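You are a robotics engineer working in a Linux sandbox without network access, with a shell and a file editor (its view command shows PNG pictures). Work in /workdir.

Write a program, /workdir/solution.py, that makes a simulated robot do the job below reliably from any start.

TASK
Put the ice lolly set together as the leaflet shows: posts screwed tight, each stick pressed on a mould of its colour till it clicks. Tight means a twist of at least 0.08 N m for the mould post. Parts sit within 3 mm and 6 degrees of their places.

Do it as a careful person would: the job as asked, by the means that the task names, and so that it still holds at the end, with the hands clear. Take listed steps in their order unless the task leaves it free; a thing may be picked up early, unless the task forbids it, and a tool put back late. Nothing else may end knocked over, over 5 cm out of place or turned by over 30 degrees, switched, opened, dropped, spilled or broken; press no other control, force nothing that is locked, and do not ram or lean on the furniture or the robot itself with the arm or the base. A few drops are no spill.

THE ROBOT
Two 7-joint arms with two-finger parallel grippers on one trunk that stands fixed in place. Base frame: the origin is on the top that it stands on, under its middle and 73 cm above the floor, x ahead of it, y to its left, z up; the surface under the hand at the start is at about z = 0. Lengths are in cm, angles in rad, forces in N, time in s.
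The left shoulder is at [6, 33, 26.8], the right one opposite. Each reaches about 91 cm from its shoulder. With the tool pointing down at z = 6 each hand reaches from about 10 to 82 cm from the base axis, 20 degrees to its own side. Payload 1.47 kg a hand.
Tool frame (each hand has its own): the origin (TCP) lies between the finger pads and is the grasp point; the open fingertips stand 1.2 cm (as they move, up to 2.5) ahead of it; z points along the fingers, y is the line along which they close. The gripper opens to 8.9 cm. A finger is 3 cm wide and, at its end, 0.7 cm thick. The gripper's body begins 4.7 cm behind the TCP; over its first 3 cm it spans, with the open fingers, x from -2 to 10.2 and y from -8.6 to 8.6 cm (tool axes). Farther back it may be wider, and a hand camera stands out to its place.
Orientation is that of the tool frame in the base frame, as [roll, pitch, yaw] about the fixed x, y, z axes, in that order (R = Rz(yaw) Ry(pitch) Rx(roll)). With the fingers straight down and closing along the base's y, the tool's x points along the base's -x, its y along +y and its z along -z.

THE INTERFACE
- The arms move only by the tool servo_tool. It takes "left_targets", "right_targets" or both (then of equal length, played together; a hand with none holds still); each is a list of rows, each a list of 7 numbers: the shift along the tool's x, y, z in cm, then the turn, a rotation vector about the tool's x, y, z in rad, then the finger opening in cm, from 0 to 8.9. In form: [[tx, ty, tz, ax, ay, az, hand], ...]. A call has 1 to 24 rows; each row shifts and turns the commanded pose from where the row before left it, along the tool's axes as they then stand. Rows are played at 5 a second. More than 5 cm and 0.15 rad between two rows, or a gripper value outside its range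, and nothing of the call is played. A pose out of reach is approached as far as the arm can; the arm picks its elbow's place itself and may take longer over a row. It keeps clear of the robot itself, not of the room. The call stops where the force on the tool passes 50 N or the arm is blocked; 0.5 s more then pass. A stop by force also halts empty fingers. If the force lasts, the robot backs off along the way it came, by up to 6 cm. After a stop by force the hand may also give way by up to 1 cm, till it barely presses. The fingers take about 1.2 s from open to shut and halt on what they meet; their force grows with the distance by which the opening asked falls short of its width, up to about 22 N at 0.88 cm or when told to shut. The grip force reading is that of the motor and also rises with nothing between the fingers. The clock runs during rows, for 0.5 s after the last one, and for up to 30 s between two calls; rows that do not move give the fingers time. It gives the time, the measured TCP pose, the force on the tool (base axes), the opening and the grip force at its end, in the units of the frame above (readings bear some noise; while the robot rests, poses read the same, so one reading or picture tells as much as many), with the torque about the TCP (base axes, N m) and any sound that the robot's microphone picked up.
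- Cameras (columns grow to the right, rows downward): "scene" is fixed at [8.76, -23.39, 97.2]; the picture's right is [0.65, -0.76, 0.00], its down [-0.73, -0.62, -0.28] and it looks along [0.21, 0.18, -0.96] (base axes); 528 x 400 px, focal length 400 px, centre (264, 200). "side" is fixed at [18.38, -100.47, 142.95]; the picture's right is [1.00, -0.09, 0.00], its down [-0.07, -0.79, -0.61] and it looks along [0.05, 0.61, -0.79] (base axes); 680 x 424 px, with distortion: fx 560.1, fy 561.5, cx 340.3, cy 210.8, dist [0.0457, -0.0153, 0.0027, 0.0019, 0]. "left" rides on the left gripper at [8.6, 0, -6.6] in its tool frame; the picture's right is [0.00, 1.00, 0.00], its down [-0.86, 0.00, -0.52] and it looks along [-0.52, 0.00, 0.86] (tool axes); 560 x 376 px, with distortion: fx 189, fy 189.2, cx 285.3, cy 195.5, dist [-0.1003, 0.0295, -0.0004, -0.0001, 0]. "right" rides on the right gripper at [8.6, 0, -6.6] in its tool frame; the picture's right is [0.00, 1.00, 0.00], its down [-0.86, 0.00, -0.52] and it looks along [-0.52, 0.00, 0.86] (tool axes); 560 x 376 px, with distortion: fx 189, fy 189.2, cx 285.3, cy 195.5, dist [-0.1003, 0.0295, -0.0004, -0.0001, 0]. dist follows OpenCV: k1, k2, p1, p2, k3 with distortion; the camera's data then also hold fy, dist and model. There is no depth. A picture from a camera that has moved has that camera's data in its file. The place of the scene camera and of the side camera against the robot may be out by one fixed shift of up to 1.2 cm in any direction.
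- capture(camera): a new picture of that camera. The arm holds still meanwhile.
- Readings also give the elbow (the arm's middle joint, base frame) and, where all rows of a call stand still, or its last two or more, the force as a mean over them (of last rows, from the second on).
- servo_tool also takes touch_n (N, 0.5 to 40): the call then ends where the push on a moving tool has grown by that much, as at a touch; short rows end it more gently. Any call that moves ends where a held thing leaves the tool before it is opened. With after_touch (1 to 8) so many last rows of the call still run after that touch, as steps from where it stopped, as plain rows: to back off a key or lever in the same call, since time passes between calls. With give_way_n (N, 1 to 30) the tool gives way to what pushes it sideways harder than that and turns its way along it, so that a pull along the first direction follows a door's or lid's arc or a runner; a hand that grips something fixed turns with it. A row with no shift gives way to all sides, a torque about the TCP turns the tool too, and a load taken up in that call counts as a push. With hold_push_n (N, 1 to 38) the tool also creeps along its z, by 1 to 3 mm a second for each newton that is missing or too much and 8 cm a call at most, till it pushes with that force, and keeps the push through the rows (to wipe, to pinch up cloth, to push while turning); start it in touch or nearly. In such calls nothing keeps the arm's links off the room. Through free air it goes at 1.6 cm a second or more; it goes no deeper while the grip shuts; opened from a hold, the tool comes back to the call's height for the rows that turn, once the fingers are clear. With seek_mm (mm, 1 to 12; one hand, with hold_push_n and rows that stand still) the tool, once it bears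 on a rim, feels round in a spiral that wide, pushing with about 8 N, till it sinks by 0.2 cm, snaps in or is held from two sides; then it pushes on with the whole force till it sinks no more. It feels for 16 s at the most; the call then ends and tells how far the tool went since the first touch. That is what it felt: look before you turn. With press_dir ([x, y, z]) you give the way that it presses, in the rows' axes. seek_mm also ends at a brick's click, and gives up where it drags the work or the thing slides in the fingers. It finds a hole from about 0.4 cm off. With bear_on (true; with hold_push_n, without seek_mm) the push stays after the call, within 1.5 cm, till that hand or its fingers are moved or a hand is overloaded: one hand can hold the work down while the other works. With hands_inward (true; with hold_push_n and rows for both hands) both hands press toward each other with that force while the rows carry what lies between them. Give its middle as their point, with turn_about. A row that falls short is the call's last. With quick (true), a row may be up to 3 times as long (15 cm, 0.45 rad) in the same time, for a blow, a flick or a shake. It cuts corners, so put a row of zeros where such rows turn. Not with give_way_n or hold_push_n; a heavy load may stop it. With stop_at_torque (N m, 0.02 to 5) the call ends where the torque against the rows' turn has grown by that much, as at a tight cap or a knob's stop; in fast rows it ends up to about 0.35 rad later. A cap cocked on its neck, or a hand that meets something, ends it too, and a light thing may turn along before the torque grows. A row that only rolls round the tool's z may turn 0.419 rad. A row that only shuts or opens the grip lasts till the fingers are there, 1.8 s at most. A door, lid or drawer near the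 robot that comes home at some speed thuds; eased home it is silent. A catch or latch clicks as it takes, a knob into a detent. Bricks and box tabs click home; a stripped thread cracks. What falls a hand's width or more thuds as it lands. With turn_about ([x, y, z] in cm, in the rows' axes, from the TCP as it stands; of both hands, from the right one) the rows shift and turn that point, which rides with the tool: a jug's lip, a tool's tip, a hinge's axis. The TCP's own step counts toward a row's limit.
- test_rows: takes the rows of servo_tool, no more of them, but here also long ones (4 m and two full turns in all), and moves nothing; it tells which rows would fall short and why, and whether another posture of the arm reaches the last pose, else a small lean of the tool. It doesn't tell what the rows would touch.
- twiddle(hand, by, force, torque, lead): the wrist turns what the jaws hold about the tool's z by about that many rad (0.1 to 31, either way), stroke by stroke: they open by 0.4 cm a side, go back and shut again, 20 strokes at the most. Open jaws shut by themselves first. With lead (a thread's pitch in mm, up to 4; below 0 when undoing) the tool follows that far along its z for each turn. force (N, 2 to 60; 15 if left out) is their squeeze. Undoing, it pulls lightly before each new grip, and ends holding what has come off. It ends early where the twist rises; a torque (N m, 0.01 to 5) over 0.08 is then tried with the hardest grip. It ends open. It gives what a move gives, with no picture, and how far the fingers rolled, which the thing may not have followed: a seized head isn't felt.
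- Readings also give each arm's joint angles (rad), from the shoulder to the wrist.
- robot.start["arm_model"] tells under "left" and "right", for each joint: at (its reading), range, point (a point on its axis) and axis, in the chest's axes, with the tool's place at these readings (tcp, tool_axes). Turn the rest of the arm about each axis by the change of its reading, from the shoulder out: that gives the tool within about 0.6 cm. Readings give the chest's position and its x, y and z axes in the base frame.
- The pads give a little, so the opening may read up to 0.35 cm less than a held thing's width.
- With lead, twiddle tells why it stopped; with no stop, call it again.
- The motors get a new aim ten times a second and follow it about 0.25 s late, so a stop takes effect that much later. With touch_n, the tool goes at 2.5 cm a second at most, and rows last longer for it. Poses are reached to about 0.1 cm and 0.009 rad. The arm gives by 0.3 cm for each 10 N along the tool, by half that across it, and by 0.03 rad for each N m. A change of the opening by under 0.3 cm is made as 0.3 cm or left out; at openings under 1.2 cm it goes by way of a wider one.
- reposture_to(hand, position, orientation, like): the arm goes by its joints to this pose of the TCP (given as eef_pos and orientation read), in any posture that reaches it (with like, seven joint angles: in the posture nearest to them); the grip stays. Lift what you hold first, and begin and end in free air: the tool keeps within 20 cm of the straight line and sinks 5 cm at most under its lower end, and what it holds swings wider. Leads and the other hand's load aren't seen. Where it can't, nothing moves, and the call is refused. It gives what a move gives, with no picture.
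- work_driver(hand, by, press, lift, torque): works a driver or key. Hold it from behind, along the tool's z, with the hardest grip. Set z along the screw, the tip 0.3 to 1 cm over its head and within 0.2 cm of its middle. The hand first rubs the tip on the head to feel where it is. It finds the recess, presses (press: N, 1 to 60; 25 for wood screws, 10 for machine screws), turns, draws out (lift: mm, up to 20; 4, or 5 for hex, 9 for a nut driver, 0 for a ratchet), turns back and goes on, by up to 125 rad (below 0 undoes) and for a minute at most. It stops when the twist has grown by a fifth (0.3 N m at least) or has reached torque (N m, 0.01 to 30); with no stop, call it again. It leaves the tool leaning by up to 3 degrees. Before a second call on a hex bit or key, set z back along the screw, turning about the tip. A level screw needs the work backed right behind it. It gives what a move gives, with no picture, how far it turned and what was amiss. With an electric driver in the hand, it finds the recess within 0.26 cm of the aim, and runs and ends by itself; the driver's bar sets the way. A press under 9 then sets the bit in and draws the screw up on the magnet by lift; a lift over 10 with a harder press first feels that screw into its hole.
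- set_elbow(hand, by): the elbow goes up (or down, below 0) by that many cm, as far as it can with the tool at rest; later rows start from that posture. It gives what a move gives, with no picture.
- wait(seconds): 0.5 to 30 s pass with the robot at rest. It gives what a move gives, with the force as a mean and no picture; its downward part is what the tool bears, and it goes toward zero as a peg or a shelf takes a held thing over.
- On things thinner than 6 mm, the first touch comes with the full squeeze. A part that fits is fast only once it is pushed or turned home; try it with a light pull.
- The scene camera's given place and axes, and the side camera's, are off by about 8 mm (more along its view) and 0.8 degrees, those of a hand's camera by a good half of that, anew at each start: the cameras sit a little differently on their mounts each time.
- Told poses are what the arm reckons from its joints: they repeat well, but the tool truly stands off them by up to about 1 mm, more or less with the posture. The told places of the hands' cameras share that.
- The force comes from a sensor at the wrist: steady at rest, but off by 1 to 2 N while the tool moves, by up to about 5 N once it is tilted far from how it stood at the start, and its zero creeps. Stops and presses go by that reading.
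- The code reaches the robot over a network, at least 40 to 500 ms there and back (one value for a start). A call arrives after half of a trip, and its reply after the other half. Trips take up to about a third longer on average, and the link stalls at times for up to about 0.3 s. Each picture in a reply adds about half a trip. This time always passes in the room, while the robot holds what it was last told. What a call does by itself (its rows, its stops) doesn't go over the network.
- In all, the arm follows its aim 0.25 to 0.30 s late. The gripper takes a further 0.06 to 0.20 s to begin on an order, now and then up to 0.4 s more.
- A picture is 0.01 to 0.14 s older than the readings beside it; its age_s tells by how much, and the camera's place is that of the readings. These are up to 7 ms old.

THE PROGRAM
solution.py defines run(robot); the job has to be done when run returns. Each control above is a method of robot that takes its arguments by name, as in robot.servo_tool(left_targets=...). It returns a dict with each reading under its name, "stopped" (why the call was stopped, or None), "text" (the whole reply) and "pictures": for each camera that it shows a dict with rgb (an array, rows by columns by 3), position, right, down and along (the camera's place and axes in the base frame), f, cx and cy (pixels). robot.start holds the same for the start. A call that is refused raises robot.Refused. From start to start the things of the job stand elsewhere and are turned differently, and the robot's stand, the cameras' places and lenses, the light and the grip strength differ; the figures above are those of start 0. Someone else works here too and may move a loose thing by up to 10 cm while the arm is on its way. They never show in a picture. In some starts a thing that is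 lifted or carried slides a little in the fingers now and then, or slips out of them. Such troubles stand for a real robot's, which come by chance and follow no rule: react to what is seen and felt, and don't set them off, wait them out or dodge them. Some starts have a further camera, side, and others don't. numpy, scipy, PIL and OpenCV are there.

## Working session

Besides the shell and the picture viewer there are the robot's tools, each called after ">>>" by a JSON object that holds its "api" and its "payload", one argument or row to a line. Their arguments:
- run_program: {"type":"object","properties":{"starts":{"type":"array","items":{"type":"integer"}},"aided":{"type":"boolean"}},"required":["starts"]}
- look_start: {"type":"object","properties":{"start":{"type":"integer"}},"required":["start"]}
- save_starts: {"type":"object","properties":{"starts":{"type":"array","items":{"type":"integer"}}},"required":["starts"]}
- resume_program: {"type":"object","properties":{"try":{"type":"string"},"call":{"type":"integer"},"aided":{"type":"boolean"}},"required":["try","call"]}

Start 0 reads:
t: 0.0
left_eef_pos: [37.65, 10.83, 32.53]
left_orientation: [3.142, 0.0, -3.14]
left_wrist_force: [0.0, 0.0, 0.0]
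left_moment: [0.0, 0.0, 0.0]
left_grip_width: 8.88
left_finger_force: 0.1
left_joint angles: [0.777, -0.318, -0.14, 2.082, -0.044, 1.375, -2.489]
left_elbow: [3.5, 36.5, 56.31]
right_eef_pos: [38.86, -25.1, 27.75]
right_orientation: [-3.141, 0.0, -3.14]
right_wrist_force: [0.0, 0.0, 0.0]
right_moment: [0.0, 0.0, 0.0]
right_grip_width: 8.88
right_finger_force: 0.1
right_joint angles: [1.283, -0.75, -0.789, 2.32, -0.511, 1.424, -2.412]
right_elbow: [4.69, -50.59, 50.82]
chest position: [-0.01, 0.01, 26.8]
chest axes: [[1.0, 0.0004, 0.0], [-0.0004, 1.0, 0.0], [0.0, 0.0, 1.0]]
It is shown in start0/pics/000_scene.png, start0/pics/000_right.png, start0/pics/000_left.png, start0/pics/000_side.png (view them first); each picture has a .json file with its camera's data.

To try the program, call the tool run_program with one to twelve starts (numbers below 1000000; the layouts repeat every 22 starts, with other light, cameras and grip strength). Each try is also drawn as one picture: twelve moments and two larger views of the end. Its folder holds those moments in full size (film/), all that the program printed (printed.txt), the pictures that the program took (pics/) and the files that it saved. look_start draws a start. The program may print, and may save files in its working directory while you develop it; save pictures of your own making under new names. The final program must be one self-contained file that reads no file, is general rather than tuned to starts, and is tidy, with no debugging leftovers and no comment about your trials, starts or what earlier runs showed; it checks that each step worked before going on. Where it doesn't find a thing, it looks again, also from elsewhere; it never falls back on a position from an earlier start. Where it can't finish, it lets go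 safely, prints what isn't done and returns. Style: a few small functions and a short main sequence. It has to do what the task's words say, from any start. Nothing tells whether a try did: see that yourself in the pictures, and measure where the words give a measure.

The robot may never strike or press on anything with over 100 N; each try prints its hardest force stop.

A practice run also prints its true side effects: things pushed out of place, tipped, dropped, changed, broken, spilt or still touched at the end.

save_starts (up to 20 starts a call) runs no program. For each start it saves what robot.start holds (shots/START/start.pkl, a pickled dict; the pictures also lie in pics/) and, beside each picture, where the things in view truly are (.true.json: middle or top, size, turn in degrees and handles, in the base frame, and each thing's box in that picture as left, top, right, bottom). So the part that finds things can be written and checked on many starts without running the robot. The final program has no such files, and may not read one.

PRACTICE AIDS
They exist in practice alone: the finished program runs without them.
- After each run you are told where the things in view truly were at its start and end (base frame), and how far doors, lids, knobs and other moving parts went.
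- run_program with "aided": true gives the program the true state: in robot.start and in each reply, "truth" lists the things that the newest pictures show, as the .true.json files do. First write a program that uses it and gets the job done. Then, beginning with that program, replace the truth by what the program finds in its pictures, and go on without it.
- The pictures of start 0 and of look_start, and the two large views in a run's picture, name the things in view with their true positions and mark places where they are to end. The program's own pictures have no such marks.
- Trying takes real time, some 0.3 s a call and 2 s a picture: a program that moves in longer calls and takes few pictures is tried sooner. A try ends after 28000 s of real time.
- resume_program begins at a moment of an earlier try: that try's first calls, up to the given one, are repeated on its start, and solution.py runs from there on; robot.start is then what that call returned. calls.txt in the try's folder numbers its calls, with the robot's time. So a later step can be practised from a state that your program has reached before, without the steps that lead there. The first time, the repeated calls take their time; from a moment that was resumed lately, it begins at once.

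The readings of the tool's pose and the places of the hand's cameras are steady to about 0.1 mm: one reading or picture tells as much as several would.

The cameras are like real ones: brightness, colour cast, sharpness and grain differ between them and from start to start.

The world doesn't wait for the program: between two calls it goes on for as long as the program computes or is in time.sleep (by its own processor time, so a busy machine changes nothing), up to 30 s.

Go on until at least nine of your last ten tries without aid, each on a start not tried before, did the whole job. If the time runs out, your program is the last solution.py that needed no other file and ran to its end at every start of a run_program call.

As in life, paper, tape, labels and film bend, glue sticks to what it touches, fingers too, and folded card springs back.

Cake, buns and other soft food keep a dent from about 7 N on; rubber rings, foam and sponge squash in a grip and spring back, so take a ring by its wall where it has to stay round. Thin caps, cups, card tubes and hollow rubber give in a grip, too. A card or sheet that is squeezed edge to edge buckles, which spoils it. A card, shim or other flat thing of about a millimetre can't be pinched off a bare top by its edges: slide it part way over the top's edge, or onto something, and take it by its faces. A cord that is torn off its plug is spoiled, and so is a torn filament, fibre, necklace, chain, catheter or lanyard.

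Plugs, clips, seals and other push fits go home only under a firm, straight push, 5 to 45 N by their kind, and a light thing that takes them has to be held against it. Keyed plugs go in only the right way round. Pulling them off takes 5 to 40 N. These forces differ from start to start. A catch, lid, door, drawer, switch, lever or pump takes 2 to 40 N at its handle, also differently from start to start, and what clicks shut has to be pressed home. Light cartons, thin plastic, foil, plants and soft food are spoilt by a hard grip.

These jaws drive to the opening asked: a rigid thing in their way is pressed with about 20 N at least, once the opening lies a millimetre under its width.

```bash
cd /workdir; ls -laR . | head -60; cat start0/pics/*.json | head -150; nproc; python3 -V
```

```text
.:
total 16
drwxr-xr-x  4 agent agent 4096 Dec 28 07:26 .
drwxr-xr-x 22 root  root  4096 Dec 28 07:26 ..
drwxr-xr-x  2 agent agent 4096 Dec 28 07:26 pics
drwxr-xr-x  3 agent agent 4096 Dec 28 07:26 start0

./pics:
total 8
drwxr-xr-x 2 agent agent 4096 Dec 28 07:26 .
drwxr-xr-x 4 agent agent 4096 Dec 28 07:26 ..

./start0:
total 12
drwxr-xr-x 3 agent agent 4096 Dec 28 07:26 .
drwxr-xr-x 4 agent agent 4096 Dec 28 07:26 ..
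drwxr-xr-x 2 agent agent 4096 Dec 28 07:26 pics

./start0/pics:
total 1340
drwxr-xr-x 2 agent agent   4096 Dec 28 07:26 .
drwxr-xr-x 3 agent agent   4096 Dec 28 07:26 ..
-rw-r--r-- 1 agent agent    271 Jan  1  1970 000_left.json
-rw-r--r-- 1 agent agent 342746 Jan  1  1970 000_left.png
-rw-r--r-- 1 agent agent    273 Jan  1  1970 000_right.json
-rw-r--r-- 1 agent agent 284420 Jan  1  1970 000_right.png
-rw-r--r-- 1 agent agent    194 Jan  1  1970 000_scene.json
-rw-r--r-- 1 agent agent 340183 Jan  1  1970 000_scene.png
-rw-r--r-- 1 agent agent    275 Jan  1  1970 000_side.json
-rw-r--r-- 1 agent agent 371234 Jan  1  1970 000_side.png
{"position": [29.01, 10.76, 39.11], "right": [-0.0022, 1.0, 0.0003], "down": [0.8559, 0.0017, 0.5171], "along": [0.5172, 0.0013, -0.8559], "f": 189.0, "cx": 285.3, "cy": 195.5, "fy": 189.2, "dist": [-0.1003, 0.0295, -0.0004, -0.0001, 0], "model": "radial", "age_s": 0.12}{"position": [30.23, -25.09, 34.34], "right": [-0.0021, 1.0, -0.0002], "down": [0.8559, 0.002, 0.5173], "along": [0.5173, 0.0009, -0.8559], "f": 189.0, "cx": 285.3, "cy": 195.5, "fy": 189.2, "dist": [-0.1003, 0.0295, -0.0004, -0.0001, 0], "model": "radial", "age_s": 0.109}{"position": [8.76, -23.39, 97.2], "right": [0.6479, -0.7618, 0.0], "down": [-0.7319, -0.6224, -0.2774], "along": [0.2113, 0.1797, -0.9608], "f": 399.5, "cx": 264.0, "cy": 200.0, "age_s": 0.119}{"position": [18.38, -100.47, 142.95], "right": [0.9964, -0.0851, 0.0], "down": [-0.0673, -0.7881, -0.6118], "along": [0.0521, 0.6096, -0.791], "f": 560.1, "cx": 340.3, "cy": 210.8, "fy": 561.5, "dist": [0.0457, -0.0153, 0.0027, 0.0019, 0], "model": "radial", "age_s": 0.111}2
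Python 3.13.15
```

View /workdir/start0/pics/000_scene.png

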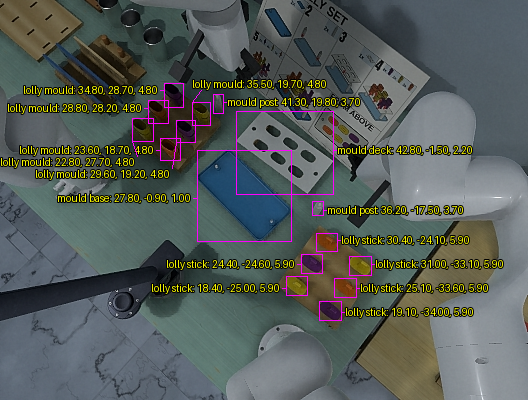

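View /workdir/start0/pics/000_right.png

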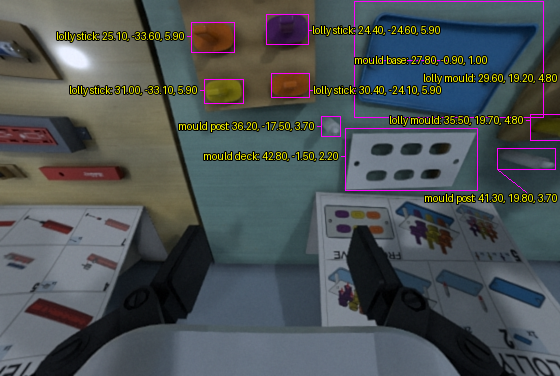

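View /workdir/start0/pics/000_left.png

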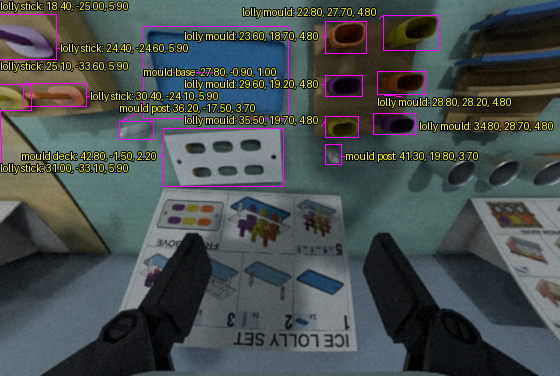

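View /workdir/start0/pics/000_side.png

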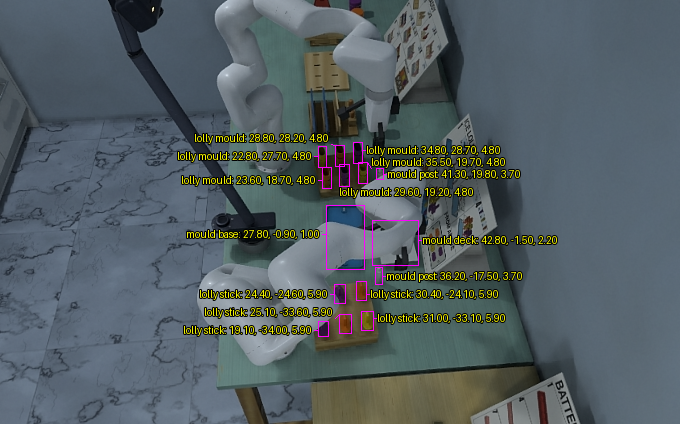

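>>> {"api": "save_starts", "payload": {
  "starts": [0,1,2,3,4,5,6,7,8,9,10,11]
}}

```text
shots/0: start.pkl, pics/000_scene.true.json, pics/000_right.true.json, pics/000_left.true.json, pics/000_side.true.json
shots/1: start.pkl, pics/000_scene.true.json, pics/000_right.true.json, pics/000_left.true.json, pics/000_side.true.json
shots/2: start.pkl, pics/000_scene.true.json, pics/000_right.true.json, pics/000_left.true.json, pics/000_side.true.json
shots/3: start.pkl, pics/000_scene.true.json, pics/000_right.true.json, pics/000_left.true.json, pics/000_side.true.json
shots/4: start.pkl, pics/000_scene.true.json, pics/000_right.true.json, pics/000_left.true.json, pics/000_side.true.json
shots/5: start.pkl, pics/000_scene.true.json, pics/000_right.true.json, pics/000_left.true.json, pics/000_side.true.json
shots/6: start.pkl, pics/000_scene.true.json, pics/000_right.true.json, pics/000_left.true.json, pics/000_side.true.json
shots/7: start.pkl, pics/000_scene.true.json, pics/000_right.true.json, pics/000_left.true.json, pics/000_side.true.json
shots/8: start.pkl, pics/000_scene.true.json, pics/000_right.true.json, pics/000_left.true.json, pics/000_side.true.json
shots/9: start.pkl, pics/000_scene.true.json, pics/000_right.true.json, pics/000_left.true.json, pics/000_side.true.json
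shots/10: start.pkl, pics/000_scene.true.json, pics/000_right.true.json, pics/000_left.true.json, pics/000_side.true.json
shots/11: start.pkl, pics/000_scene.true.json, pics/000_right.true.json, pics/000_left.true.json, pics/000_side.true.json
```

```bash
cd /workdir; ls shots/0/pics; cat shots/0/pics/000_scene.true.json; python3 -c "
import pickle
s=pickle.load(open('shots/0/start.pkl','rb'))
for k,v in s.items():
    if k=='pictures':
        for c,p in v.items(): print(c,{a:(b if a!='rgb' else b.shape) for a,b in p.items()})
    else: print(k,v)
"; pip list 2>/dev/null
```

```text
000_left.json
000_left.png
000_left.true.json
000_right.json
000_right.png
000_right.true.json
000_scene.json
000_scene.png
000_scene.true.json
000_side.json
000_side.png
000_side.true.json
{"time_s": 0.0, "things": [{"name": "mould base", "centre": [27.8, -0.9, 1.0], "size": [23.2, 11.6, 1.9], "yaw": -95.0, "tilt": 0, "foot_top_z": [0.0, 1.9], "box": [197, 150, 291, 241]}, {"name": "mould deck", "centre": [42.8, -1.5, 2.2], "size": [22.8, 11.0, 0.4], "yaw": -88.0, "tilt": 0, "foot_top_z": [2.0, 2.4], "box": [236, 111, 333, 194]}, {"name": "lolly mould", "centre": [23.6, 18.7, 4.8], "size": [4.8, 2.7, 8.4], "yaw": -85.0, "tilt": 0, "foot_top_z": [0.6, 9.0], "box": [160, 138, 180, 160]}, {"name": "lolly mould", "centre": [28.8, 28.2, 4.8], "size": [4.8, 2.7, 8.4], "yaw": -85.0, "tilt": 0, "foot_top_z": [0.6, 9.0], "box": [148, 100, 168, 123]}, {"name": "lolly mould", "centre": [22.8, 27.7, 4.8], "size": [4.8, 2.7, 8.4], "yaw": -85.0, "tilt": 0, "foot_top_z": [0.6, 9.0], "box": [132, 118, 153, 141]}, {"name": "lolly mould", "centre": [35.5, 19.7, 4.8], "size": [4.8, 2.7, 8.4], "yaw": -85.0, "tilt": 0, "foot_top_z": [0.6, 9.0], "box": [192, 102, 210, 125]}, {"name": "lolly mould", "centre": [34.8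, 28.7, 4.8], "size": [4.8, 2.7, 8.4], "yaw": -85.0, "tilt": 0, "foot_top_z": [0.6, 9.0], "box": [164, 83, 183, 107]}, {"name": "lolly mould", "centre": [29.6, 19.2, 4.8], "size": [4.8, 2.7, 8.4], "yaw": -85.0, "tilt": 0, "foot_top_z": [0.6, 9.0], "box": [176, 120, 195, 142]}, {"name": "mould post", "centre": [41.3, 19.8, 3.7], "size": [1.9, 1.9, 7.4], "yaw": 81.0, "tilt": 0, "foot_top_z": [0.0, 7.4], "box": [213, 94, 223, 113]}, {"name": "mould post", "centre": [36.2, -17.5, 3.7], "size": [1.9, 1.9, 7.4], "yaw": 120.0, "tilt": 0, "foot_top_z": [0.0, 7.4], "box": [312, 201, 323, 215]}, {"name": "lolly stick", "centre": [30.4, -24.1, 5.9], "size": [5.0, 2.8, 10.2], "yaw": -86.0, "tilt": 0, "foot_top_z": [0.8, 11.0], "box": [316, 233, 337, 251]}, {"name": "lolly stick", "centre": [25.1, -33.6, 5.9], "size": [5.0, 2.8, 10.2], "yaw": -86.0, "tilt": 0, "foot_top_z": [0.8, 11.0], "box": [334, 278, 356, 297]}, {"name": "lolly stick", "centre": [31.0, -33.1, 5.9], "size": [5.0, 2.8, 10.2], "yaw": -86.0, "tilt": 0, "foot_top_z": [0.8, 11.0], "box": [349, 256, 371, 275]}, {"name": "lolly stick", "centre": [18.4, -25.0, 5.9], "size": [5.0, 2.8, 10.2], "yaw": -86.0, "tilt": 0, "foot_top_z": [0.8, 11.0], "box": [286, 276, 307, 295]}, {"name": "lolly stick", "centre": [19.1, -34.0, 5.9], "size": [5.0, 2.8, 10.2], "yaw": -86.0, "tilt": 0, "foot_top_z": [0.8, 11.0], "box": [319, 301, 341, 320]}, {"name": "lolly stick", "centre": [24.4, -24.6, 5.9], "size": [5.0, 2.8, 10.2], "yaw": -86.0, "tilt": 0, "foot_top_z": [0.8, 11.0], "box": [301, 254, 322, 273]}]}stopped None
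text t: 0.0
left_eef_pos: [37.65, 10.83, 32.53]
left_orientation: [3.142, 0.0, -3.14]
left_wrist_force: [0.0, 0.0, 0.0]
left_moment: [0.0, 0.0, 0.0]
left_grip_width: 8.88
left_finger_force: 0.1
left_joint angles: [0.777, -0.318, -0.14, 2.082, -0.044, 1.375, -2.489]
left_elbow: [3.5, 36.5, 56.31]
right_eef_pos: [38.86, -25.1, 27.75]
right_orientation: [-3.141, 0.0, -3.14]
right_wrist_force: [0.0, 0.0, 0.0]
right_moment: [0.0, 0.0, 0.0]
right_grip_width: 8.88
right_finger_force: 0.1
right_joint angles: [1.283, -0.75, -0.789, 2.32, -0.511, 1.424, -2.412]
right_elbow: [4.69, -50.59, 50.82]
chest position: [-0.01, 0.01, 26.8]
chest axes: [[1.0, 0.0004, 0.0], [-0.0004, 1.0, 0.0], [0.0, 0.0, 1.0]]
t 0.0
left_eef_pos [37.65, 10.83, 32.53]
left_orientation [3.142, 0.0, -3.14]
left_wrist_force [0.0, 0.0, 0.0]
left_moment [0.0, 0.0, 0.0]
left_grip_width 8.88
left_finger_force 0.1
left_joint angles [0.777, -0.318, -0.14, 2.082, -0.044, 1.375, -2.489]
left_elbow [3.5, 36.5, 56.31]
right_eef_pos [38.86, -25.1, 27.75]
right_orientation [-3.141, 0.0, -3.14]
right_wrist_force [0.0, 0.0, 0.0]
right_moment [0.0, 0.0, 0.0]
right_grip_width 8.88
right_finger_force 0.1
right_joint angles [1.283, -0.75, -0.789, 2.32, -0.511, 1.424, -2.412]
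right_elbow [4.69, -50.59, 50.82]
chest position [-0.01, 0.01, 26.8]
chest axes [[1.0, 0.0004, 0.0], [-0.0004, 1.0, 0.0], [0.0, 0.0, 1.0]]
scene {'position': array([  8.76, -23.39,  97.2 ]), 'right': array([ 0.6479, -0.7618,  0.    ]), 'down': array([-0.7319, -0.6224, -0.2774]), 'along': array([ 0.2113,  0.1797, -0.9608]), 'f': 399.5, 'cx': 264.0, 'cy': 200.0, 'age_s': 0.119, 'rgb': (400, 528, 3)}
right {'position': array([ 30.23, -25.09,  34.34]), 'right': array([-2.1e-03,  1.0e+00, -2.0e-04]), 'down': array([0.8559, 0.002 , 0.5173]), 'along': array([ 0.5173,  0.0009, -0.8559]), 'f': 189.0, 'cx': 285.3, 'cy': 195.5, 'fy': 189.2, 'dist': array([-1.003e-01,  2.950e-02, -4.000e-04, -1.000e-04,  0.000e+00]), 'model': 'radial', 'age_s': 0.109, 'rgb': (376, 560, 3)}
left {'position': array([29.01, 10.76, 39.11]), 'right': array([-2.2e-03,  1.0e+00,  3.0e-04]), 'down': array([0.8559, 0.0017, 0.5171]), 'along': array([ 0.5172,  0.0013, -0.8559]), 'f': 189.0, 'cx': 285.3, 'cy': 195.5, 'fy': 189.2, 'dist': array([-1.003e-01,  2.950e-02, -4.000e-04, -1.000e-04,  0.000e+00]), 'model': 'radial', 'age_s': 0.12, 'rgb': (376, 560, 3)}
side {'position': array([  18.38, -100.47,  142.95]), 'right': array([ 0.9964, -0.0851,  0.    ]), 'down': array([-0.0673, -0.7881, -0.6118]), 'along': array([ 0.0521,  0.6096, -0.791 ]), 'f': 560.1, 'cx': 340.3, 'cy': 210.8, 'fy': 561.5, 'dist': array([ 0.0457, -0.0153,  0.0027,  0.0019,  0.    ]), 'model': 'radial', 'age_s': 0.111, 'rgb': (424, 680, 3)}
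arm_model {'left': {'at': [0.77632, -0.31817, -0.1398, 2.08148, -0.04416, 1.37497, -2.48866], 'range': [[-3.05433, 3.05433], [-2.02458, 2.05949], [-3.05433, 3.05433], [-0.05236, 3.15905], [-3.05433, 3.05433], [-1.65806, 3.10669], [-3.05433, 3.05433]], 'point': [[6.0, 33.0, 0.0], [6.0, 33.0, 0.0], [-0.54, 39.42, 27.83], [3.49, 36.49, 29.46], [31.6, 15.46, 30.41], [31.6, 15.46, 30.41], [37.65, 10.84, 20.72]], 'axis': [[0.0, 0.0, -1.0], [0.7007, 0.7135, 0.0], [0.2232, -0.2192, -0.9498], [0.5994, 0.7992, -0.0436], [-0.7797, 0.5954, 0.1939], [0.6069, 0.7948, -0.0003], [-0.0004, 0.0006, 1.0]], 'slides': [False, False, False, False, False, False, False], 'tcp': [37.65, 10.83, 5.74], 'tool_axes': [[-1.0, -0.0009, -0.0004], [-0.0009, 1.0, -0.0006], [0.0004, -0.0006, -1.0]]}, 'right': {'at': [1.28299, -0.74997, -0.78819, 2.32024, -0.51138, 1.42401, -2.41205], 'range': [[-3.05433, 3.05433], [-2.02458, 2.05949], [-3.05433, 3.05433], [-0.05236, 3.15905], [-3.05433, 3.05433], [-1.65806, 3.10669], [-3.05433, 3.05433]], 'point': [[6.0, -33.0, 0.0], [6.0, -33.0, 0.0], [0.33, -52.15, 21.44], [4.67, -50.61, 23.97], [33.17, -30.16, 25.63], [33.17, -30.16, 25.63], [38.83, -25.1, 15.93]], 'axis': [[0.0, 0.0, 1.0], [-0.9589, 0.2839, 0.0], [-0.1935, -0.6536, 0.7317], [-0.5288, 0.6977, 0.4834], [0.7368, 0.66, -0.1466], [-0.6673, 0.7448, -0.0008], [0.0003, -0.0008, -1.0]], 'slides': [False, False, False, False, False, False, False], 'tcp': [38.84, -25.11, 0.95], 'tool_axes': [[-1.0, -0.0009, -0.0003], [-0.0009, 1.0, -0.0008], [0.0003, -0.0008, -1.0]]}}
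```

>>> {"api": "save_starts", "payload": {
  "starts": [12,13,14,15,16,17,18,19,20,21]
}}

```text
shots/12: start.pkl, pics/000_scene.true.json, pics/000_right.true.json, pics/000_left.true.json, pics/000_side.true.json
shots/13: start.pkl, pics/000_scene.true.json, pics/000_right.true.json, pics/000_left.true.json, pics/000_side.true.json
shots/14: start.pkl, pics/000_scene.true.json, pics/000_right.true.json, pics/000_left.true.json, pics/000_side.true.json
shots/15: start.pkl, pics/000_scene.true.json, pics/000_right.true.json, pics/000_left.true.json, pics/000_side.true.json
shots/16: start.pkl, pics/000_scene.true.json, pics/000_right.true.json, pics/000_left.true.json, pics/000_side.true.json
shots/17: start.pkl, pics/000_scene.true.json, pics/000_right.true.json, pics/000_left.true.json, pics/000_side.true.json
shots/18: start.pkl, pics/000_scene.true.json, pics/000_right.true.json, pics/000_left.true.json, pics/000_side.true.json
shots/19: start.pkl, pics/000_scene.true.json, pics/000_right.true.json, pics/000_left.true.json, pics/000_side.true.json
shots/20: start.pkl, pics/000_scene.true.json, pics/000_right.true.json, pics/000_left.true.json, pics/000_side.true.json
shots/21: start.pkl, pics/000_scene.true.json, pics/000_right.true.json, pics/000_left.true.json, pics/000_side.true.json
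```

```bash
cd /workdir; mkdir -p dev v; python3 -c "
import numpy, scipy, cv2, PIL; print(numpy.__version__, scipy.__version__, cv2.__version__, PIL.__version__)
try:
    import matplotlib; print('mpl')
except Exception as e: print(e)
"
cat > dev/tab.py <<'E'
import json,glob,pickle
for s in range(22):
    T={}
    for f in glob.glob(f'shots/{s}/pics/*.true.json'):
        for t in json.load(open(f))['things']:
            T[(t['name'],tuple(t['centre']))]=t
    st=pickle.load(open(f'shots/{s}/start.pkl','rb'))
    print('START',s,st['left_eef_pos'],st['right_eef_pos'],list(st['pictures']), st['pictures']['scene']['position'], st['chest position'])
    for n in ['mould base','mould deck','mould post','lolly mould','lolly stick']:
        L=[t for k,t in sorted(T.items()) if k[0]==n]
        if L: print('  ',n,L[0]['size'],L[0]['foot_top_z'],[ (t['centre'][0],t['centre'][1],t['yaw']) for t in L])
    print('   other',[k for k in T if k[0] not in ['mould base','mould deck','mould post','lolly mould','lolly stick']])
E
python3 dev/tab.py
```

```text
2.3.5 1.16.1 4.12.0 12.3.0
No module named 'matplotlib'
START 0 [37.65, 10.83, 32.53] [38.86, -25.1, 27.75] ['scene', 'right', 'left', 'side'] [  8.76 -23.39  97.2 ] [-0.01, 0.01, 26.8]
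   mould base [23.2, 11.6, 1.9] [0.0, 1.9] [(27.8, -0.9, -95.0)]
   mould deck [22.8, 11.0, 0.4] [2.0, 2.4] [(42.8, -1.5, -88.0)]
   mould post [1.9, 1.9, 7.4] [0.0, 7.4] [(36.2, -17.5, 120.0), (41.3, 19.8, 81.0)]
   lolly mould [4.8, 2.7, 8.4] [0.6, 9.0] [(22.8, 27.7, -85.0), (23.6, 18.7, -85.0), (28.8, 28.2, -85.0), (29.6, 19.2, -85.0), (34.8, 28.7, -85.0), (35.5, 19.7, -85.0)]
   lolly stick [5.0, 2.8, 10.2] [0.8, 11.0] [(18.4, -25.0, -86.0), (19.1, -34.0, -86.0), (24.4, -24.6, -86.0), (25.1, -33.6, -86.0), (30.4, -24.1, -86.0), (31.0, -33.1, -86.0)]
   other []
START 1 [36.88, 13.31, 32.45] [54.95, -32.99, 21.6] ['scene', 'right', 'left', 'side'] [ 1.25 -6.53 99.58] [0.0, 0.0, 26.78]
   mould base [23.2, 11.6, 1.9] [0.0, 1.9] [(29.6, -0.7, -88.0)]
   mould deck [22.8, 11.0, 0.4] [2.0, 2.4] [(43.0, -1.0, -90.0)]
   mould post [1.9, 1.9, 7.4] [0.0, 7.4] [(34.7, 25.7, 90.0), (43.7, -19.3, 122.0)]
   lolly mould [4.8, 2.7, 8.4] [0.6, 9.0] [(15.8, 18.5, -93.0), (16.3, 27.5, -93.0), (21.8, 18.2, -93.0), (22.3, 27.2, -93.0), (27.8, 17.8, -93.0), (28.3, 26.8, -93.0)]
   lolly stick [5.0, 2.8, 10.2] [0.8, 11.0] [(18.9, -22.5, -71.0), (21.9, -31.0, -71.0), (24.6, -20.5, -71.0), (27.6, -29.0, -71.0), (30.3, -18.5, -71.0), (33.2, -27.0, -71.0)]
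   other []
START 2 [43.41, 15.91, 26.6] [39.94, -23.35, 27.26] ['scene', 'right', 'left', 'side'] [ 4.37 10.95 96.24] [-0.01, 0.0, 26.79]
   mould base [23.2, 11.6, 1.9] [0.0, 1.9] [(22.7, -0.8, -87.0)]
   mould deck [22.8, 11.0, 0.4] [2.0, 2.4] [(39.0, -1.4, -102.0)]
   mould post [1.9, 1.9, 7.4] [0.0, 7.4] [(42.2, 15.1, 124.0), (47.3, -19.0, 70.0)]
   lolly mould [4.8, 2.7, 8.4] [0.6, 9.0] [(24.0, 23.2, -97.0), (25.0, 32.2, -97.0), (29.9, 22.5, -97.0), (31.0, 31.4, -97.0), (35.9, 21.8, -97.0), (37.0, 30.7, -97.0)]
   lolly stick [5.0, 2.8, 10.2] [0.8, 11.0] [(20.8, -27.9, -103.0), (22.9, -19.2, -103.0), (26.6, -29.3, -103.0), (28.7, -20.6, -103.0), (32.4, -30.7, -103.0), (34.5, -22.0, -103.0)]
   other []
START 3 [46.03, -4.28, 21.25] [40.69, -47.09, 30.09] ['scene', 'right', 'left', 'side'] [ 5.38 13.29 98.15] [-0.0, 0.0, 26.8]
   mould base [23.2, 11.6, 1.9] [0.0, 1.9] [(24.0, -10.3, -87.0)]
   mould deck [22.8, 11.0, 0.4] [2.0, 2.4] [(42.4, -12.9, -92.0)]
   mould post [1.9, 1.9, 7.4] [0.0, 7.4] [(38.6, 4.9, 64.0), (42.5, -34.4, 69.0)]
   lolly mould [4.8, 2.7, 8.4] [0.6, 9.0] [(14.9, 16.6, -59.0), (19.6, 8.9, -59.0), (20.0, 19.7, -59.0), (24.7, 12.0, -59.0), (25.1, 22.8, -59.0), (29.8, 15.2, -59.0)]
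   lolly stick [5.0, 2.8, 10.2] [0.8, 11.0] [(21.3, -35.9, -70.0), (24.5, -44.3, -70.0), (27.0, -33.8, -70.0), (30.1, -42.2, -70.0), (32.6, -31.7, -70.0), (35.7, -40.2, -70.0)]
   other []
START 4 [38.03, 9.21, 31.08] [37.41, -27.24, 31.1] ['scene', 'right', 'left', 'side'] [-4.76 -9.59 92.77] [0.01, -0.0, 26.81]
   mould base [23.2, 11.6, 1.9] [0.0, 1.9] [(25.9, -5.5, -104.0)]
   mould deck [22.8, 11.0, 0.4] [2.0, 2.4] [(43.0, -1.0, -90.0)]
   mould post [1.9, 1.9, 7.4] [0.0, 7.4] [(40.8, -22.8, 115.0), (43.7, 21.1, 54.0)]
   lolly mould [4.8, 2.7, 8.4] [0.6, 9.0] [(24.1, 25.6, -84.0), (25.1, 16.6, -84.0), (30.0, 26.2, -84.0), (31.0, 17.3, -84.0), (36.0, 26.9, -84.0), (37.0, 17.9, -84.0)]
   lolly stick [5.0, 2.8, 10.2] [0.8, 11.0] [(20.9, -25.8, -90.0), (21.0, -34.8, -90.0), (26.9, -25.7, -90.0), (27.0, -34.7, -90.0), (32.9, -25.7, -90.0), (33.0, -34.7, -90.0)]
   other []
START 5 [46.25, -1.7, 26.27] [6.86, -73.05, 34.32] ['scene', 'right', 'left', 'side'] [  7.88 -58.64 103.99] [0.0, 0.0, 26.8]
   mould base [23.2, 11.6, 1.9] [0.0, 1.9] [(26.5, -20.7, -94.0)]
   mould deck [22.8, 11.0, 0.4] [2.0, 2.4] [(41.3, -19.6, -91.0)]
   mould post [1.9, 1.9, 7.4] [0.0, 7.4] [(38.8, -45.8, 58.0), (45.4, -4.1, 61.0)]
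   lolly mould [4.8, 2.7, 8.4] [0.6, 9.0] [(14.5, 4.9, -60.0), (19.0, -2.9, -60.0), (19.7, 7.9, -60.0), (24.2, 0.1, -60.0), (24.8, 10.9, -60.0), (29.4, 3.2, -60.0)]
   lolly stick [5.0, 2.8, 10.2] [0.8, 11.0] [(16.7, -42.4, -86.0), (17.3, -51.4, -86.0), (22.6, -42.0, -86.0), (23.3, -51.0, -86.0), (28.6, -41.6, -86.0), (29.3, -50.6, -86.0)]
   other []
START 6 [38.46, -7.15, 34.22] [6.8, -73.06, 28.11] ['scene', 'right', 'left', 'side'] [  4.66 -49.18 104.82] [0.0, -0.01, 26.79]
   mould base [23.2, 11.6, 1.9] [0.0, 1.9] [(29.3, -23.4, -90.0)]
   mould deck [22.8, 11.0, 0.4] [2.0, 2.4] [(44.3, -22.8, -94.0)]
   mould post [1.9, 1.9, 7.4] [0.0, 7.4] [(46.3, -39.3, 93.0), (48.9, -3.5, 81.0)]
   lolly mould [4.8, 2.7, 8.4] [0.6, 9.0] [(22.3, 8.5, -79.0), (24.0, -0.3, -79.0), (28.2, 9.7, -79.0), (29.9, 0.8, -79.0), (34.1, 10.8, -79.0), (35.8, 2.0, -79.0)]
   lolly stick [5.0, 2.8, 10.2] [0.8, 11.0] [(15.1, -46.4, -63.0), (19.2, -54.4, -63.0), (20.5, -43.7, -63.0), (24.5, -51.7, -63.0), (25.8, -41.0, -63.0), (29.9, -49.0, -63.0)]
   other []
START 7 [45.89, -5.73, 25.17] [6.91, -73.09, 31.68] ['scene', 'right', 'left', 'side'] [ 43.22 -55.07 103.76] [-0.01, -0.0, 26.82]
   mould base [23.2, 11.6, 1.9] [0.0, 1.9] [(22.7, -20.9, -85.0)]
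   mould deck [22.8, 11.0, 0.4] [2.0, 2.4] [(41.6, -23.4, -90.0)]
   mould post [1.9, 1.9, 7.4] [0.0, 7.4] [(38.8, -42.4, 95.0), (39.1, -8.5, 111.0)]
   lolly mould [4.8, 2.7, 8.4] [0.6, 9.0] [(10.4, 5.8, -84.0), (11.3, -3.1, -84.0), (16.3, 6.5, -84.0), (17.3, -2.5, -84.0), (22.3, 7.1, -84.0), (23.3, -1.8, -84.0)]
   lolly stick [5.0, 2.8, 10.2] [0.8, 11.0] [(18.0, -48.8, -90.0), (18.1, -39.8, -90.0), (24.0, -48.8, -90.0), (24.1, -39.8, -90.0), (30.0, -48.8, -90.0), (30.1, -39.8, -90.0)]
   other []
START 8 [49.43, -7.03, 21.25] [6.86, -73.07, 25.95] ['scene', 'right', 'left', 'side'] [ 10.17 -35.36 102.64] [-0.01, 0.0, 26.79]
   mould base [23.2, 11.6, 1.9] [0.0, 1.9] [(24.3, -32.7, -102.0)]
   mould deck [22.8, 11.0, 0.4] [2.0, 2.4] [(43.3, -31.0, -91.0)]
   mould post [1.9, 1.9, 7.4] [0.0, 7.4] [(40.9, -6.8, 66.0), (47.4, -46.9, 87.0)]
   lolly mould [4.8, 2.7, 8.4] [0.6, 9.0] [(18.6, -9.6, -102.0), (20.5, -0.8, -102.0), (24.4, -10.9, -102.0), (26.4, -2.1, -102.0), (30.3, -12.2, -102.0), (32.2, -3.4, -102.0)]
   lolly stick [5.0, 2.8, 10.2] [0.8, 11.0] [(13.3, -60.0, -96.0), (14.2, -51.0, -96.0), (19.2, -60.6, -96.0), (20.1, -51.6, -96.0), (25.2, -61.1, -96.0), (26.1, -52.2, -96.0)]
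   other []
START 9 [39.07, -3.08, 27.57] [44.38, -43.65, 23.98] ['scene', 'right', 'left', 'side'] [ 34.8   -8.92 137.85] [-0.01, 0.03, 26.81]
   mould base [23.2, 11.6, 1.9] [0.0, 1.9] [(24.8, -11.9, -80.0)]
   mould deck [22.8, 11.0, 0.4] [2.0, 2.4] [(42.7, -9.1, -87.0)]
   mould post [1.9, 1.9, 7.4] [0.0, 7.4] [(41.3, -23.5, 84.0), (44.5, 8.4, 93.0)]
   lolly mould [4.8, 2.7, 8.4] [0.6, 9.0] [(12.9, 15.0, -68.0), (16.3, 6.7, -68.0), (18.5, 17.3, -68.0), (21.9, 9.0, -68.0), (24.0, 19.6, -68.0), (27.4, 11.2, -68.0)]
   lolly stick [5.0, 2.8, 10.2] [0.8, 11.0] [(27.4, -34.6, -86.0), (28.0, -43.6, -86.0), (33.4, -34.2, -86.0), (34.0, -43.2, -86.0), (39.3, -33.8, -86.0), (40.0, -42.7, -86.0)]
   other []
START 10 [45.48, -8.59, 24.06] [6.85, -72.99, 24.62] ['scene', 'right', 'left', 'side'] [-10.    -4.74  77.08] [0.01, 0.0, 26.8]
   mould base [23.2, 11.6, 1.9] [0.0, 1.9] [(22.5, -35.3, -94.0)]
   mould deck [22.8, 11.0, 0.4] [2.0, 2.4] [(37.3, -36.0, -87.0)]
   mould post [1.9, 1.9, 7.4] [0.0, 7.4] [(35.6, -56.0, 92.0), (39.5, -15.7, 108.0)]
   lolly mould [4.8, 2.7, 8.4] [0.6, 9.0] [(15.3, -7.1, -87.0), (15.7, -16.1, -87.0), (21.3, -6.9, -87.0), (21.7, -15.9, -87.0), (27.3, -6.6, -87.0), (27.7, -15.6, -87.0)]
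   lolly stick [5.0, 2.8, 10.2] [0.8, 11.0] [(4.0, -62.6, -98.0), (5.2, -53.7, -98.0), (9.9, -63.4, -98.0), (11.1, -54.5, -98.0), (15.9, -64.2, -98.0), (17.1, -55.3, -98.0)]
   other []
START 11 [37.81, 10.21, 31.12] [45.34, -22.35, 27.5] ['scene', 'right', 'left', 'side'] [-3.67 -2.75 91.22] [0.0, -0.0, 26.82]
   mould base [23.2, 11.6, 1.9] [0.0, 1.9] [(22.1, -0.4, -89.0)]
   mould deck [22.8, 11.0, 0.4] [2.0, 2.4] [(41.3, -2.5, -79.0)]
   mould post [1.9, 1.9, 7.4] [0.0, 7.4] [(42.1, -20.0, 121.0), (47.4, 13.4, 79.0)]
   lolly mould [4.8, 2.7, 8.4] [0.6, 9.0] [(23.4, 19.2, -99.0), (24.8, 28.1, -99.0), (29.3, 18.3, -99.0), (30.7, 27.2, -99.0), (35.2, 17.4, -99.0), (36.6, 26.3, -99.0)]
   lolly stick [5.0, 2.8, 10.2] [0.8, 11.0] [(20.9, -24.0, -79.0), (22.6, -32.9, -79.0), (26.8, -22.9, -79.0), (28.5, -31.7, -79.0), (32.6, -21.8, -79.0), (34.4, -30.6, -79.0)]
   other []
START 12 [38.98, -3.59, 31.91] [6.82, -73.05, 29.91] ['scene', 'right', 'left', 'side'] [ 35.04 -41.02 105.23] [0.0, 0.01, 26.8]
   mould base [23.2, 11.6, 1.9] [0.0, 1.9] [(23.2, -33.7, -60.0)]
   mould deck [22.8, 11.0, 0.4] [2.0, 2.4] [(41.5, -29.2, -92.0)]
   mould post [1.9, 1.9, 7.4] [0.0, 7.4] [(41.6, -46.2, 59.0), (43.9, -14.0, 89.0)]
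   lolly mould [4.8, 2.7, 8.4] [0.6, 9.0] [(15.6, -6.2, -99.0), (17.0, 2.6, -99.0), (21.5, -7.2, -99.0), (23.0, 1.7, -99.0), (27.4, -8.2, -99.0), (28.9, 0.7, -99.0)]
   lolly stick [5.0, 2.8, 10.2] [0.8, 11.0] [(11.2, -54.9, -84.0), (12.1, -63.8, -84.0), (17.1, -54.3, -84.0), (18.1, -63.2, -84.0), (23.1, -53.7, -84.0), (24.0, -62.6, -84.0)]
   other []
START 13 [46.27, -0.93, 24.6] [35.21, -45.84, 32.4] ['scene', 'right', 'left', 'side'] [ 31.45  -7.84 102.9 ] [0.01, -0.01, 26.8]
   mould base [23.2, 11.6, 1.9] [0.0, 1.9] [(22.7, -23.2, -100.0)]
   mould deck [22.8, 11.0, 0.4] [2.0, 2.4] [(40.8, -22.3, -88.0)]
   mould post [1.9, 1.9, 7.4] [0.0, 7.4] [(44.8, -1.2, 82.0), (46.4, -41.1, 79.0)]
   lolly mould [4.8, 2.7, 8.4] [0.6, 9.0] [(11.9, 9.4, -70.0), (14.9, 0.9, -70.0), (17.5, 11.4, -70.0), (20.6, 3.0, -70.0), (23.1, 13.5, -70.0), (26.2, 5.0, -70.0)]
   lolly stick [5.0, 2.8, 10.2] [0.8, 11.0] [(17.7, -42.7, -86.0), (18.4, -51.7, -86.0), (23.7, -42.3, -86.0), (24.4, -51.3, -86.0), (29.7, -41.9, -86.0), (30.4, -50.9, -86.0)]
   other []
START 14 [43.8, 14.9, 23.58] [42.06, -19.32, 24.51] ['scene', 'right', 'left', 'side'] [-3.28 -7.93 96.25] [0.01, 0.01, 26.8]
   mould base [23.2, 11.6, 1.9] [0.0, 1.9] [(29.4, 0.5, -92.0)]
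   mould deck [22.8, 11.0, 0.4] [2.0, 2.4] [(43.0, -1.0, -90.0)]
   mould post [1.9, 1.9, 7.4] [0.0, 7.4] [(35.5, -15.6, 101.0), (47.1, 16.9, 62.0)]
   lolly mould [4.8, 2.7, 8.4] [0.6, 9.0] [(19.1, 20.5, -100.0), (20.7, 29.4, -100.0), (25.0, 19.5, -100.0), (26.6, 28.3, -100.0), (30.9, 18.4, -100.0), (32.5, 27.2, -100.0)]
   lolly stick [5.0, 2.8, 10.2] [0.8, 11.0] [(21.3, -24.3, -80.0), (22.9, -33.2, -80.0), (27.2, -23.3, -80.0), (28.8, -32.1, -80.0), (33.1, -22.2, -80.0), (34.7, -31.1, -80.0)]
   other []
START 15 [46.21, -2.42, 27.31] [48.08, -45.14, 29.89] ['scene', 'right', 'left', 'side'] [  6.55  -0.43 102.19] [0.02, -0.0, 26.81]
   mould base [23.2, 11.6, 1.9] [0.0, 1.9] [(27.5, -11.6, -83.0)]
   mould deck [22.8, 11.0, 0.4] [2.0, 2.4] [(42.6, -10.6, -93.0)]
   mould post [1.9, 1.9, 7.4] [0.0, 7.4] [(36.8, 15.3, 105.0), (47.4, -25.1, 108.0)]
   lolly mould [4.8, 2.7, 8.4] [0.6, 9.0] [(14.7, 16.5, -126.0), (19.5, 13.0, -126.0), (20.0, 23.8, -126.0), (24.4, 9.4, -126.0), (24.8, 20.2, -126.0), (29.7, 16.7, -126.0)]
   lolly stick [5.0, 2.8, 10.2] [0.8, 11.0] [(19.6, -40.4, -99.0), (21.0, -31.5, -99.0), (25.5, -41.3, -99.0), (26.9, -32.4, -99.0), (31.4, -42.2, -99.0), (32.8, -33.3, -99.0)]
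   other []
START 16 [46.21, 2.41, 28.69] [42.16, -48.26, 29.23] ['scene', 'right', 'left', 'side'] [ 19.44   0.13 104.73] [0.0, 0.02, 26.79]
   mould base [23.2, 11.6, 1.9] [0.0, 1.9] [(21.8, -10.2, -82.0)]
   mould deck [22.8, 11.0, 0.4] [2.0, 2.4] [(38.3, -9.5, -94.0)]
   mould post [1.9, 1.9, 7.4] [0.0, 7.4] [(43.2, -32.5, 94.0), (46.4, 8.7, 109.0)]
   lolly mould [4.8, 2.7, 8.4] [0.6, 9.0] [(13.2, 20.5, -87.0), (13.7, 11.6, -87.0), (19.2, 20.9, -87.0), (19.7, 11.9, -87.0), (25.2, 21.2, -87.0), (25.7, 12.2, -87.0)]
   lolly stick [5.0, 2.8, 10.2] [0.8, 11.0] [(18.6, -31.7, -77.0), (20.5, -40.5, -77.0), (24.4, -30.4, -77.0), (26.4, -39.2, -77.0), (30.3, -29.1, -77.0), (32.2, -37.9, -77.0)]
   other []
START 17 [36.56, 14.0, 34.04] [54.93, -33.05, 21.58] ['scene', 'right', 'left', 'side'] [  9.27 -12.63 101.88] [0.02, -0.0, 26.8]
   mould base [23.2, 11.6, 1.9] [0.0, 1.9] [(24.6, 2.4, -124.0)]
   mould deck [22.8, 11.0, 0.4] [2.0, 2.4] [(43.8, 0.1, -85.0)]
   mould post [1.9, 1.9, 7.4] [0.0, 7.4] [(39.5, 20.1, 106.0), (42.9, -20.7, 77.0)]
   lolly mould [4.8, 2.7, 8.4] [0.6, 9.0] [(15.3, 24.3, -105.0), (17.6, 32.9, -105.0), (21.0, 22.7, -105.0), (23.4, 31.4, -105.0), (26.8, 21.1, -105.0), (29.2, 29.8, -105.0)]
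   lolly stick [5.0, 2.8, 10.2] [0.8, 11.0] [(17.0, -33.2, -97.0), (18.1, -24.3, -97.0), (22.9, -34.0, -97.0), (24.1, -25.0, -97.0), (28.9, -34.7, -97.0), (30.0, -25.8, -97.0)]
   other []
START 18 [46.29, 0.69, 28.67] [43.12, -48.82, 32.18] ['scene', 'right', 'left', 'side'] [ 8.25  6.05 99.17] [-0.0, 0.0, 26.8]
   mould base [23.2, 11.6, 1.9] [0.0, 1.9] [(24.5, -12.7, -85.0)]
   mould deck [22.8, 11.0, 0.4] [2.0, 2.4] [(41.0, -12.7, -88.0)]
   mould post [1.9, 1.9, 7.4] [0.0, 7.4] [(41.5, 2.7, 72.0), (47.4, -27.9, 113.0)]
   lolly mould [4.8, 2.7, 8.4] [0.6, 9.0] [(13.0, 15.2, -88.0), (13.2, 6.2, -88.0), (19.0, 15.4, -88.0), (19.2, 6.4, -88.0), (25.0, 15.6, -88.0), (25.2, 6.6, -88.0)]
   lolly stick [5.0, 2.8, 10.2] [0.8, 11.0] [(19.8, -40.8, -99.0), (21.2, -31.9, -99.0), (25.7, -41.8, -99.0), (27.2, -32.9, -99.0), (31.6, -42.8, -99.0), (33.1, -33.9, -99.0)]
   other []
START 19 [43.99, 14.32, 24.65] [52.55, -29.94, 24.04] ['scene', 'right', 'left', 'side'] [12.28  8.52 98.44] [0.01, -0.01, 26.8]
   mould base [23.2, 11.6, 1.9] [0.0, 1.9] [(24.3, -0.8, -90.0)]
   mould deck [22.8, 11.0, 0.4] [2.0, 2.4] [(40.7, -1.0, -81.0)]
   mould post [1.9, 1.9, 7.4] [0.0, 7.4] [(38.3, -16.4, 84.0), (44.7, 21.1, 108.0)]
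   lolly mould [4.8, 2.7, 8.4] [0.6, 9.0] [(21.2, 19.9, -102.0), (23.1, 28.6, -102.0), (27.1, 18.6, -102.0), (29.0, 27.4, -102.0), (32.9, 17.3, -102.0), (34.9, 26.1, -102.0)]
   lolly stick [5.0, 2.8, 10.2] [0.8, 11.0] [(19.9, -28.1, -66.0), (23.5, -36.3, -66.0), (25.4, -25.7, -66.0), (29.0, -33.9, -66.0), (30.9, -23.3, -66.0), (34.5, -31.5, -66.0)]
   other []
START 20 [46.71, 22.91, 25.04] [54.96, -33.0, 25.04] ['scene', 'right', 'left', 'side'] [  8.43  19.43 102.27] [0.02, -0.01, 26.8]
   mould base [23.2, 11.6, 1.9] [0.0, 1.9] [(23.9, 2.8, -120.0)]
   mould deck [22.8, 11.0, 0.4] [2.0, 2.4] [(43.4, -1.5, -94.0)]
   mould post [1.9, 1.9, 7.4] [0.0, 7.4] [(40.8, 13.8, 53.0), (48.3, -18.6, 76.0)]
   lolly mould [4.8, 2.7, 8.4] [0.6, 9.0] [(16.4, 23.5, -92.0), (16.7, 32.5, -92.0), (22.4, 23.3, -92.0), (22.7, 32.3, -92.0), (28.4, 23.1, -92.0), (28.7, 32.1, -92.0)]
   lolly stick [5.0, 2.8, 10.2] [0.8, 11.0] [(19.1, -29.7, -58.0), (23.9, -37.3, -58.0), (24.2, -26.5, -58.0), (29.0, -34.1, -58.0), (29.3, -23.3, -58.0), (34.1, -31.0, -58.0)]
   other []
START 21 [46.21, -1.66, 24.85] [39.64, -38.47, 30.55] ['scene', 'right', 'left', 'side'] [ 26.15 -18.37  99.57] [0.01, 0.01, 26.81]
   mould base [23.2, 11.6, 1.9] [0.0, 1.9] [(24.6, -11.4, -99.0)]
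   mould deck [22.8, 11.0, 0.4] [2.0, 2.4] [(42.4, -9.9, -93.0)]
   mould post [1.9, 1.9, 7.4] [0.0, 7.4] [(43.3, 10.7, 117.0), (47.5, -29.0, 120.0)]
   lolly mould [4.8, 2.7, 8.4] [0.6, 9.0] [(15.4, 15.0, -127.0), (20.2, 11.4, -127.0), (20.8, 22.2, -127.0), (24.9, 7.8, -127.0), (25.6, 18.6, -127.0), (30.4, 15.0, -127.0)]
   lolly stick [5.0, 2.8, 10.2] [0.8, 11.0] [(22.3, -33.7, -76.0), (24.5, -42.4, -76.0), (28.1, -32.2, -76.0), (30.3, -41.0, -76.0), (33.9, -30.8, -76.0), (36.1, -39.5, -76.0)]
   other []
```

```bash
cd /workdir; cat > dev/mont.py <<'E'
import pickle,sys,numpy as np
from PIL import Image
def mont(ims,cols,name):
    h=max(i.shape[0] for i in ims);w=max(i.shape[1] for i in ims)
    rows=(len(ims)+cols-1)//cols
    M=np.zeros((rows*h,cols*w,3),np.uint8)
    for k,i in enumerate(ims):
        M[k//cols*h:k//cols*h+i.shape[0],k%cols*w:k%cols*w+i.shape[1]]=i
    Image.fromarray(M).save(name)
if __name__=='__main__':
    S=[pickle.load(open(f'shots/{s}/start.pkl','rb')) for s in range(22)]
    mont([s['pictures']['scene']['rgb'] for s in S[:12]],4,'v/scene_a.png')
    mont([s['pictures']['scene']['rgb'] for s in S[12:]],4,'v/scene_b.png')
    mont([s['pictures']['left']['rgb'] for s in S[:12]],3,'v/left_a.png')
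E
python3 dev/mont.py; python3 -c "
from PIL import Image
import pickle
s=pickle.load(open('/workdir/shots/0/start.pkl','rb'))
Image.fromarray(s['pictures']['left']['rgb']).rotate(180).resize((1680,1128),Image.BICUBIC).save('/workdir/v/a.png')
"
```

```text
(no output)
```

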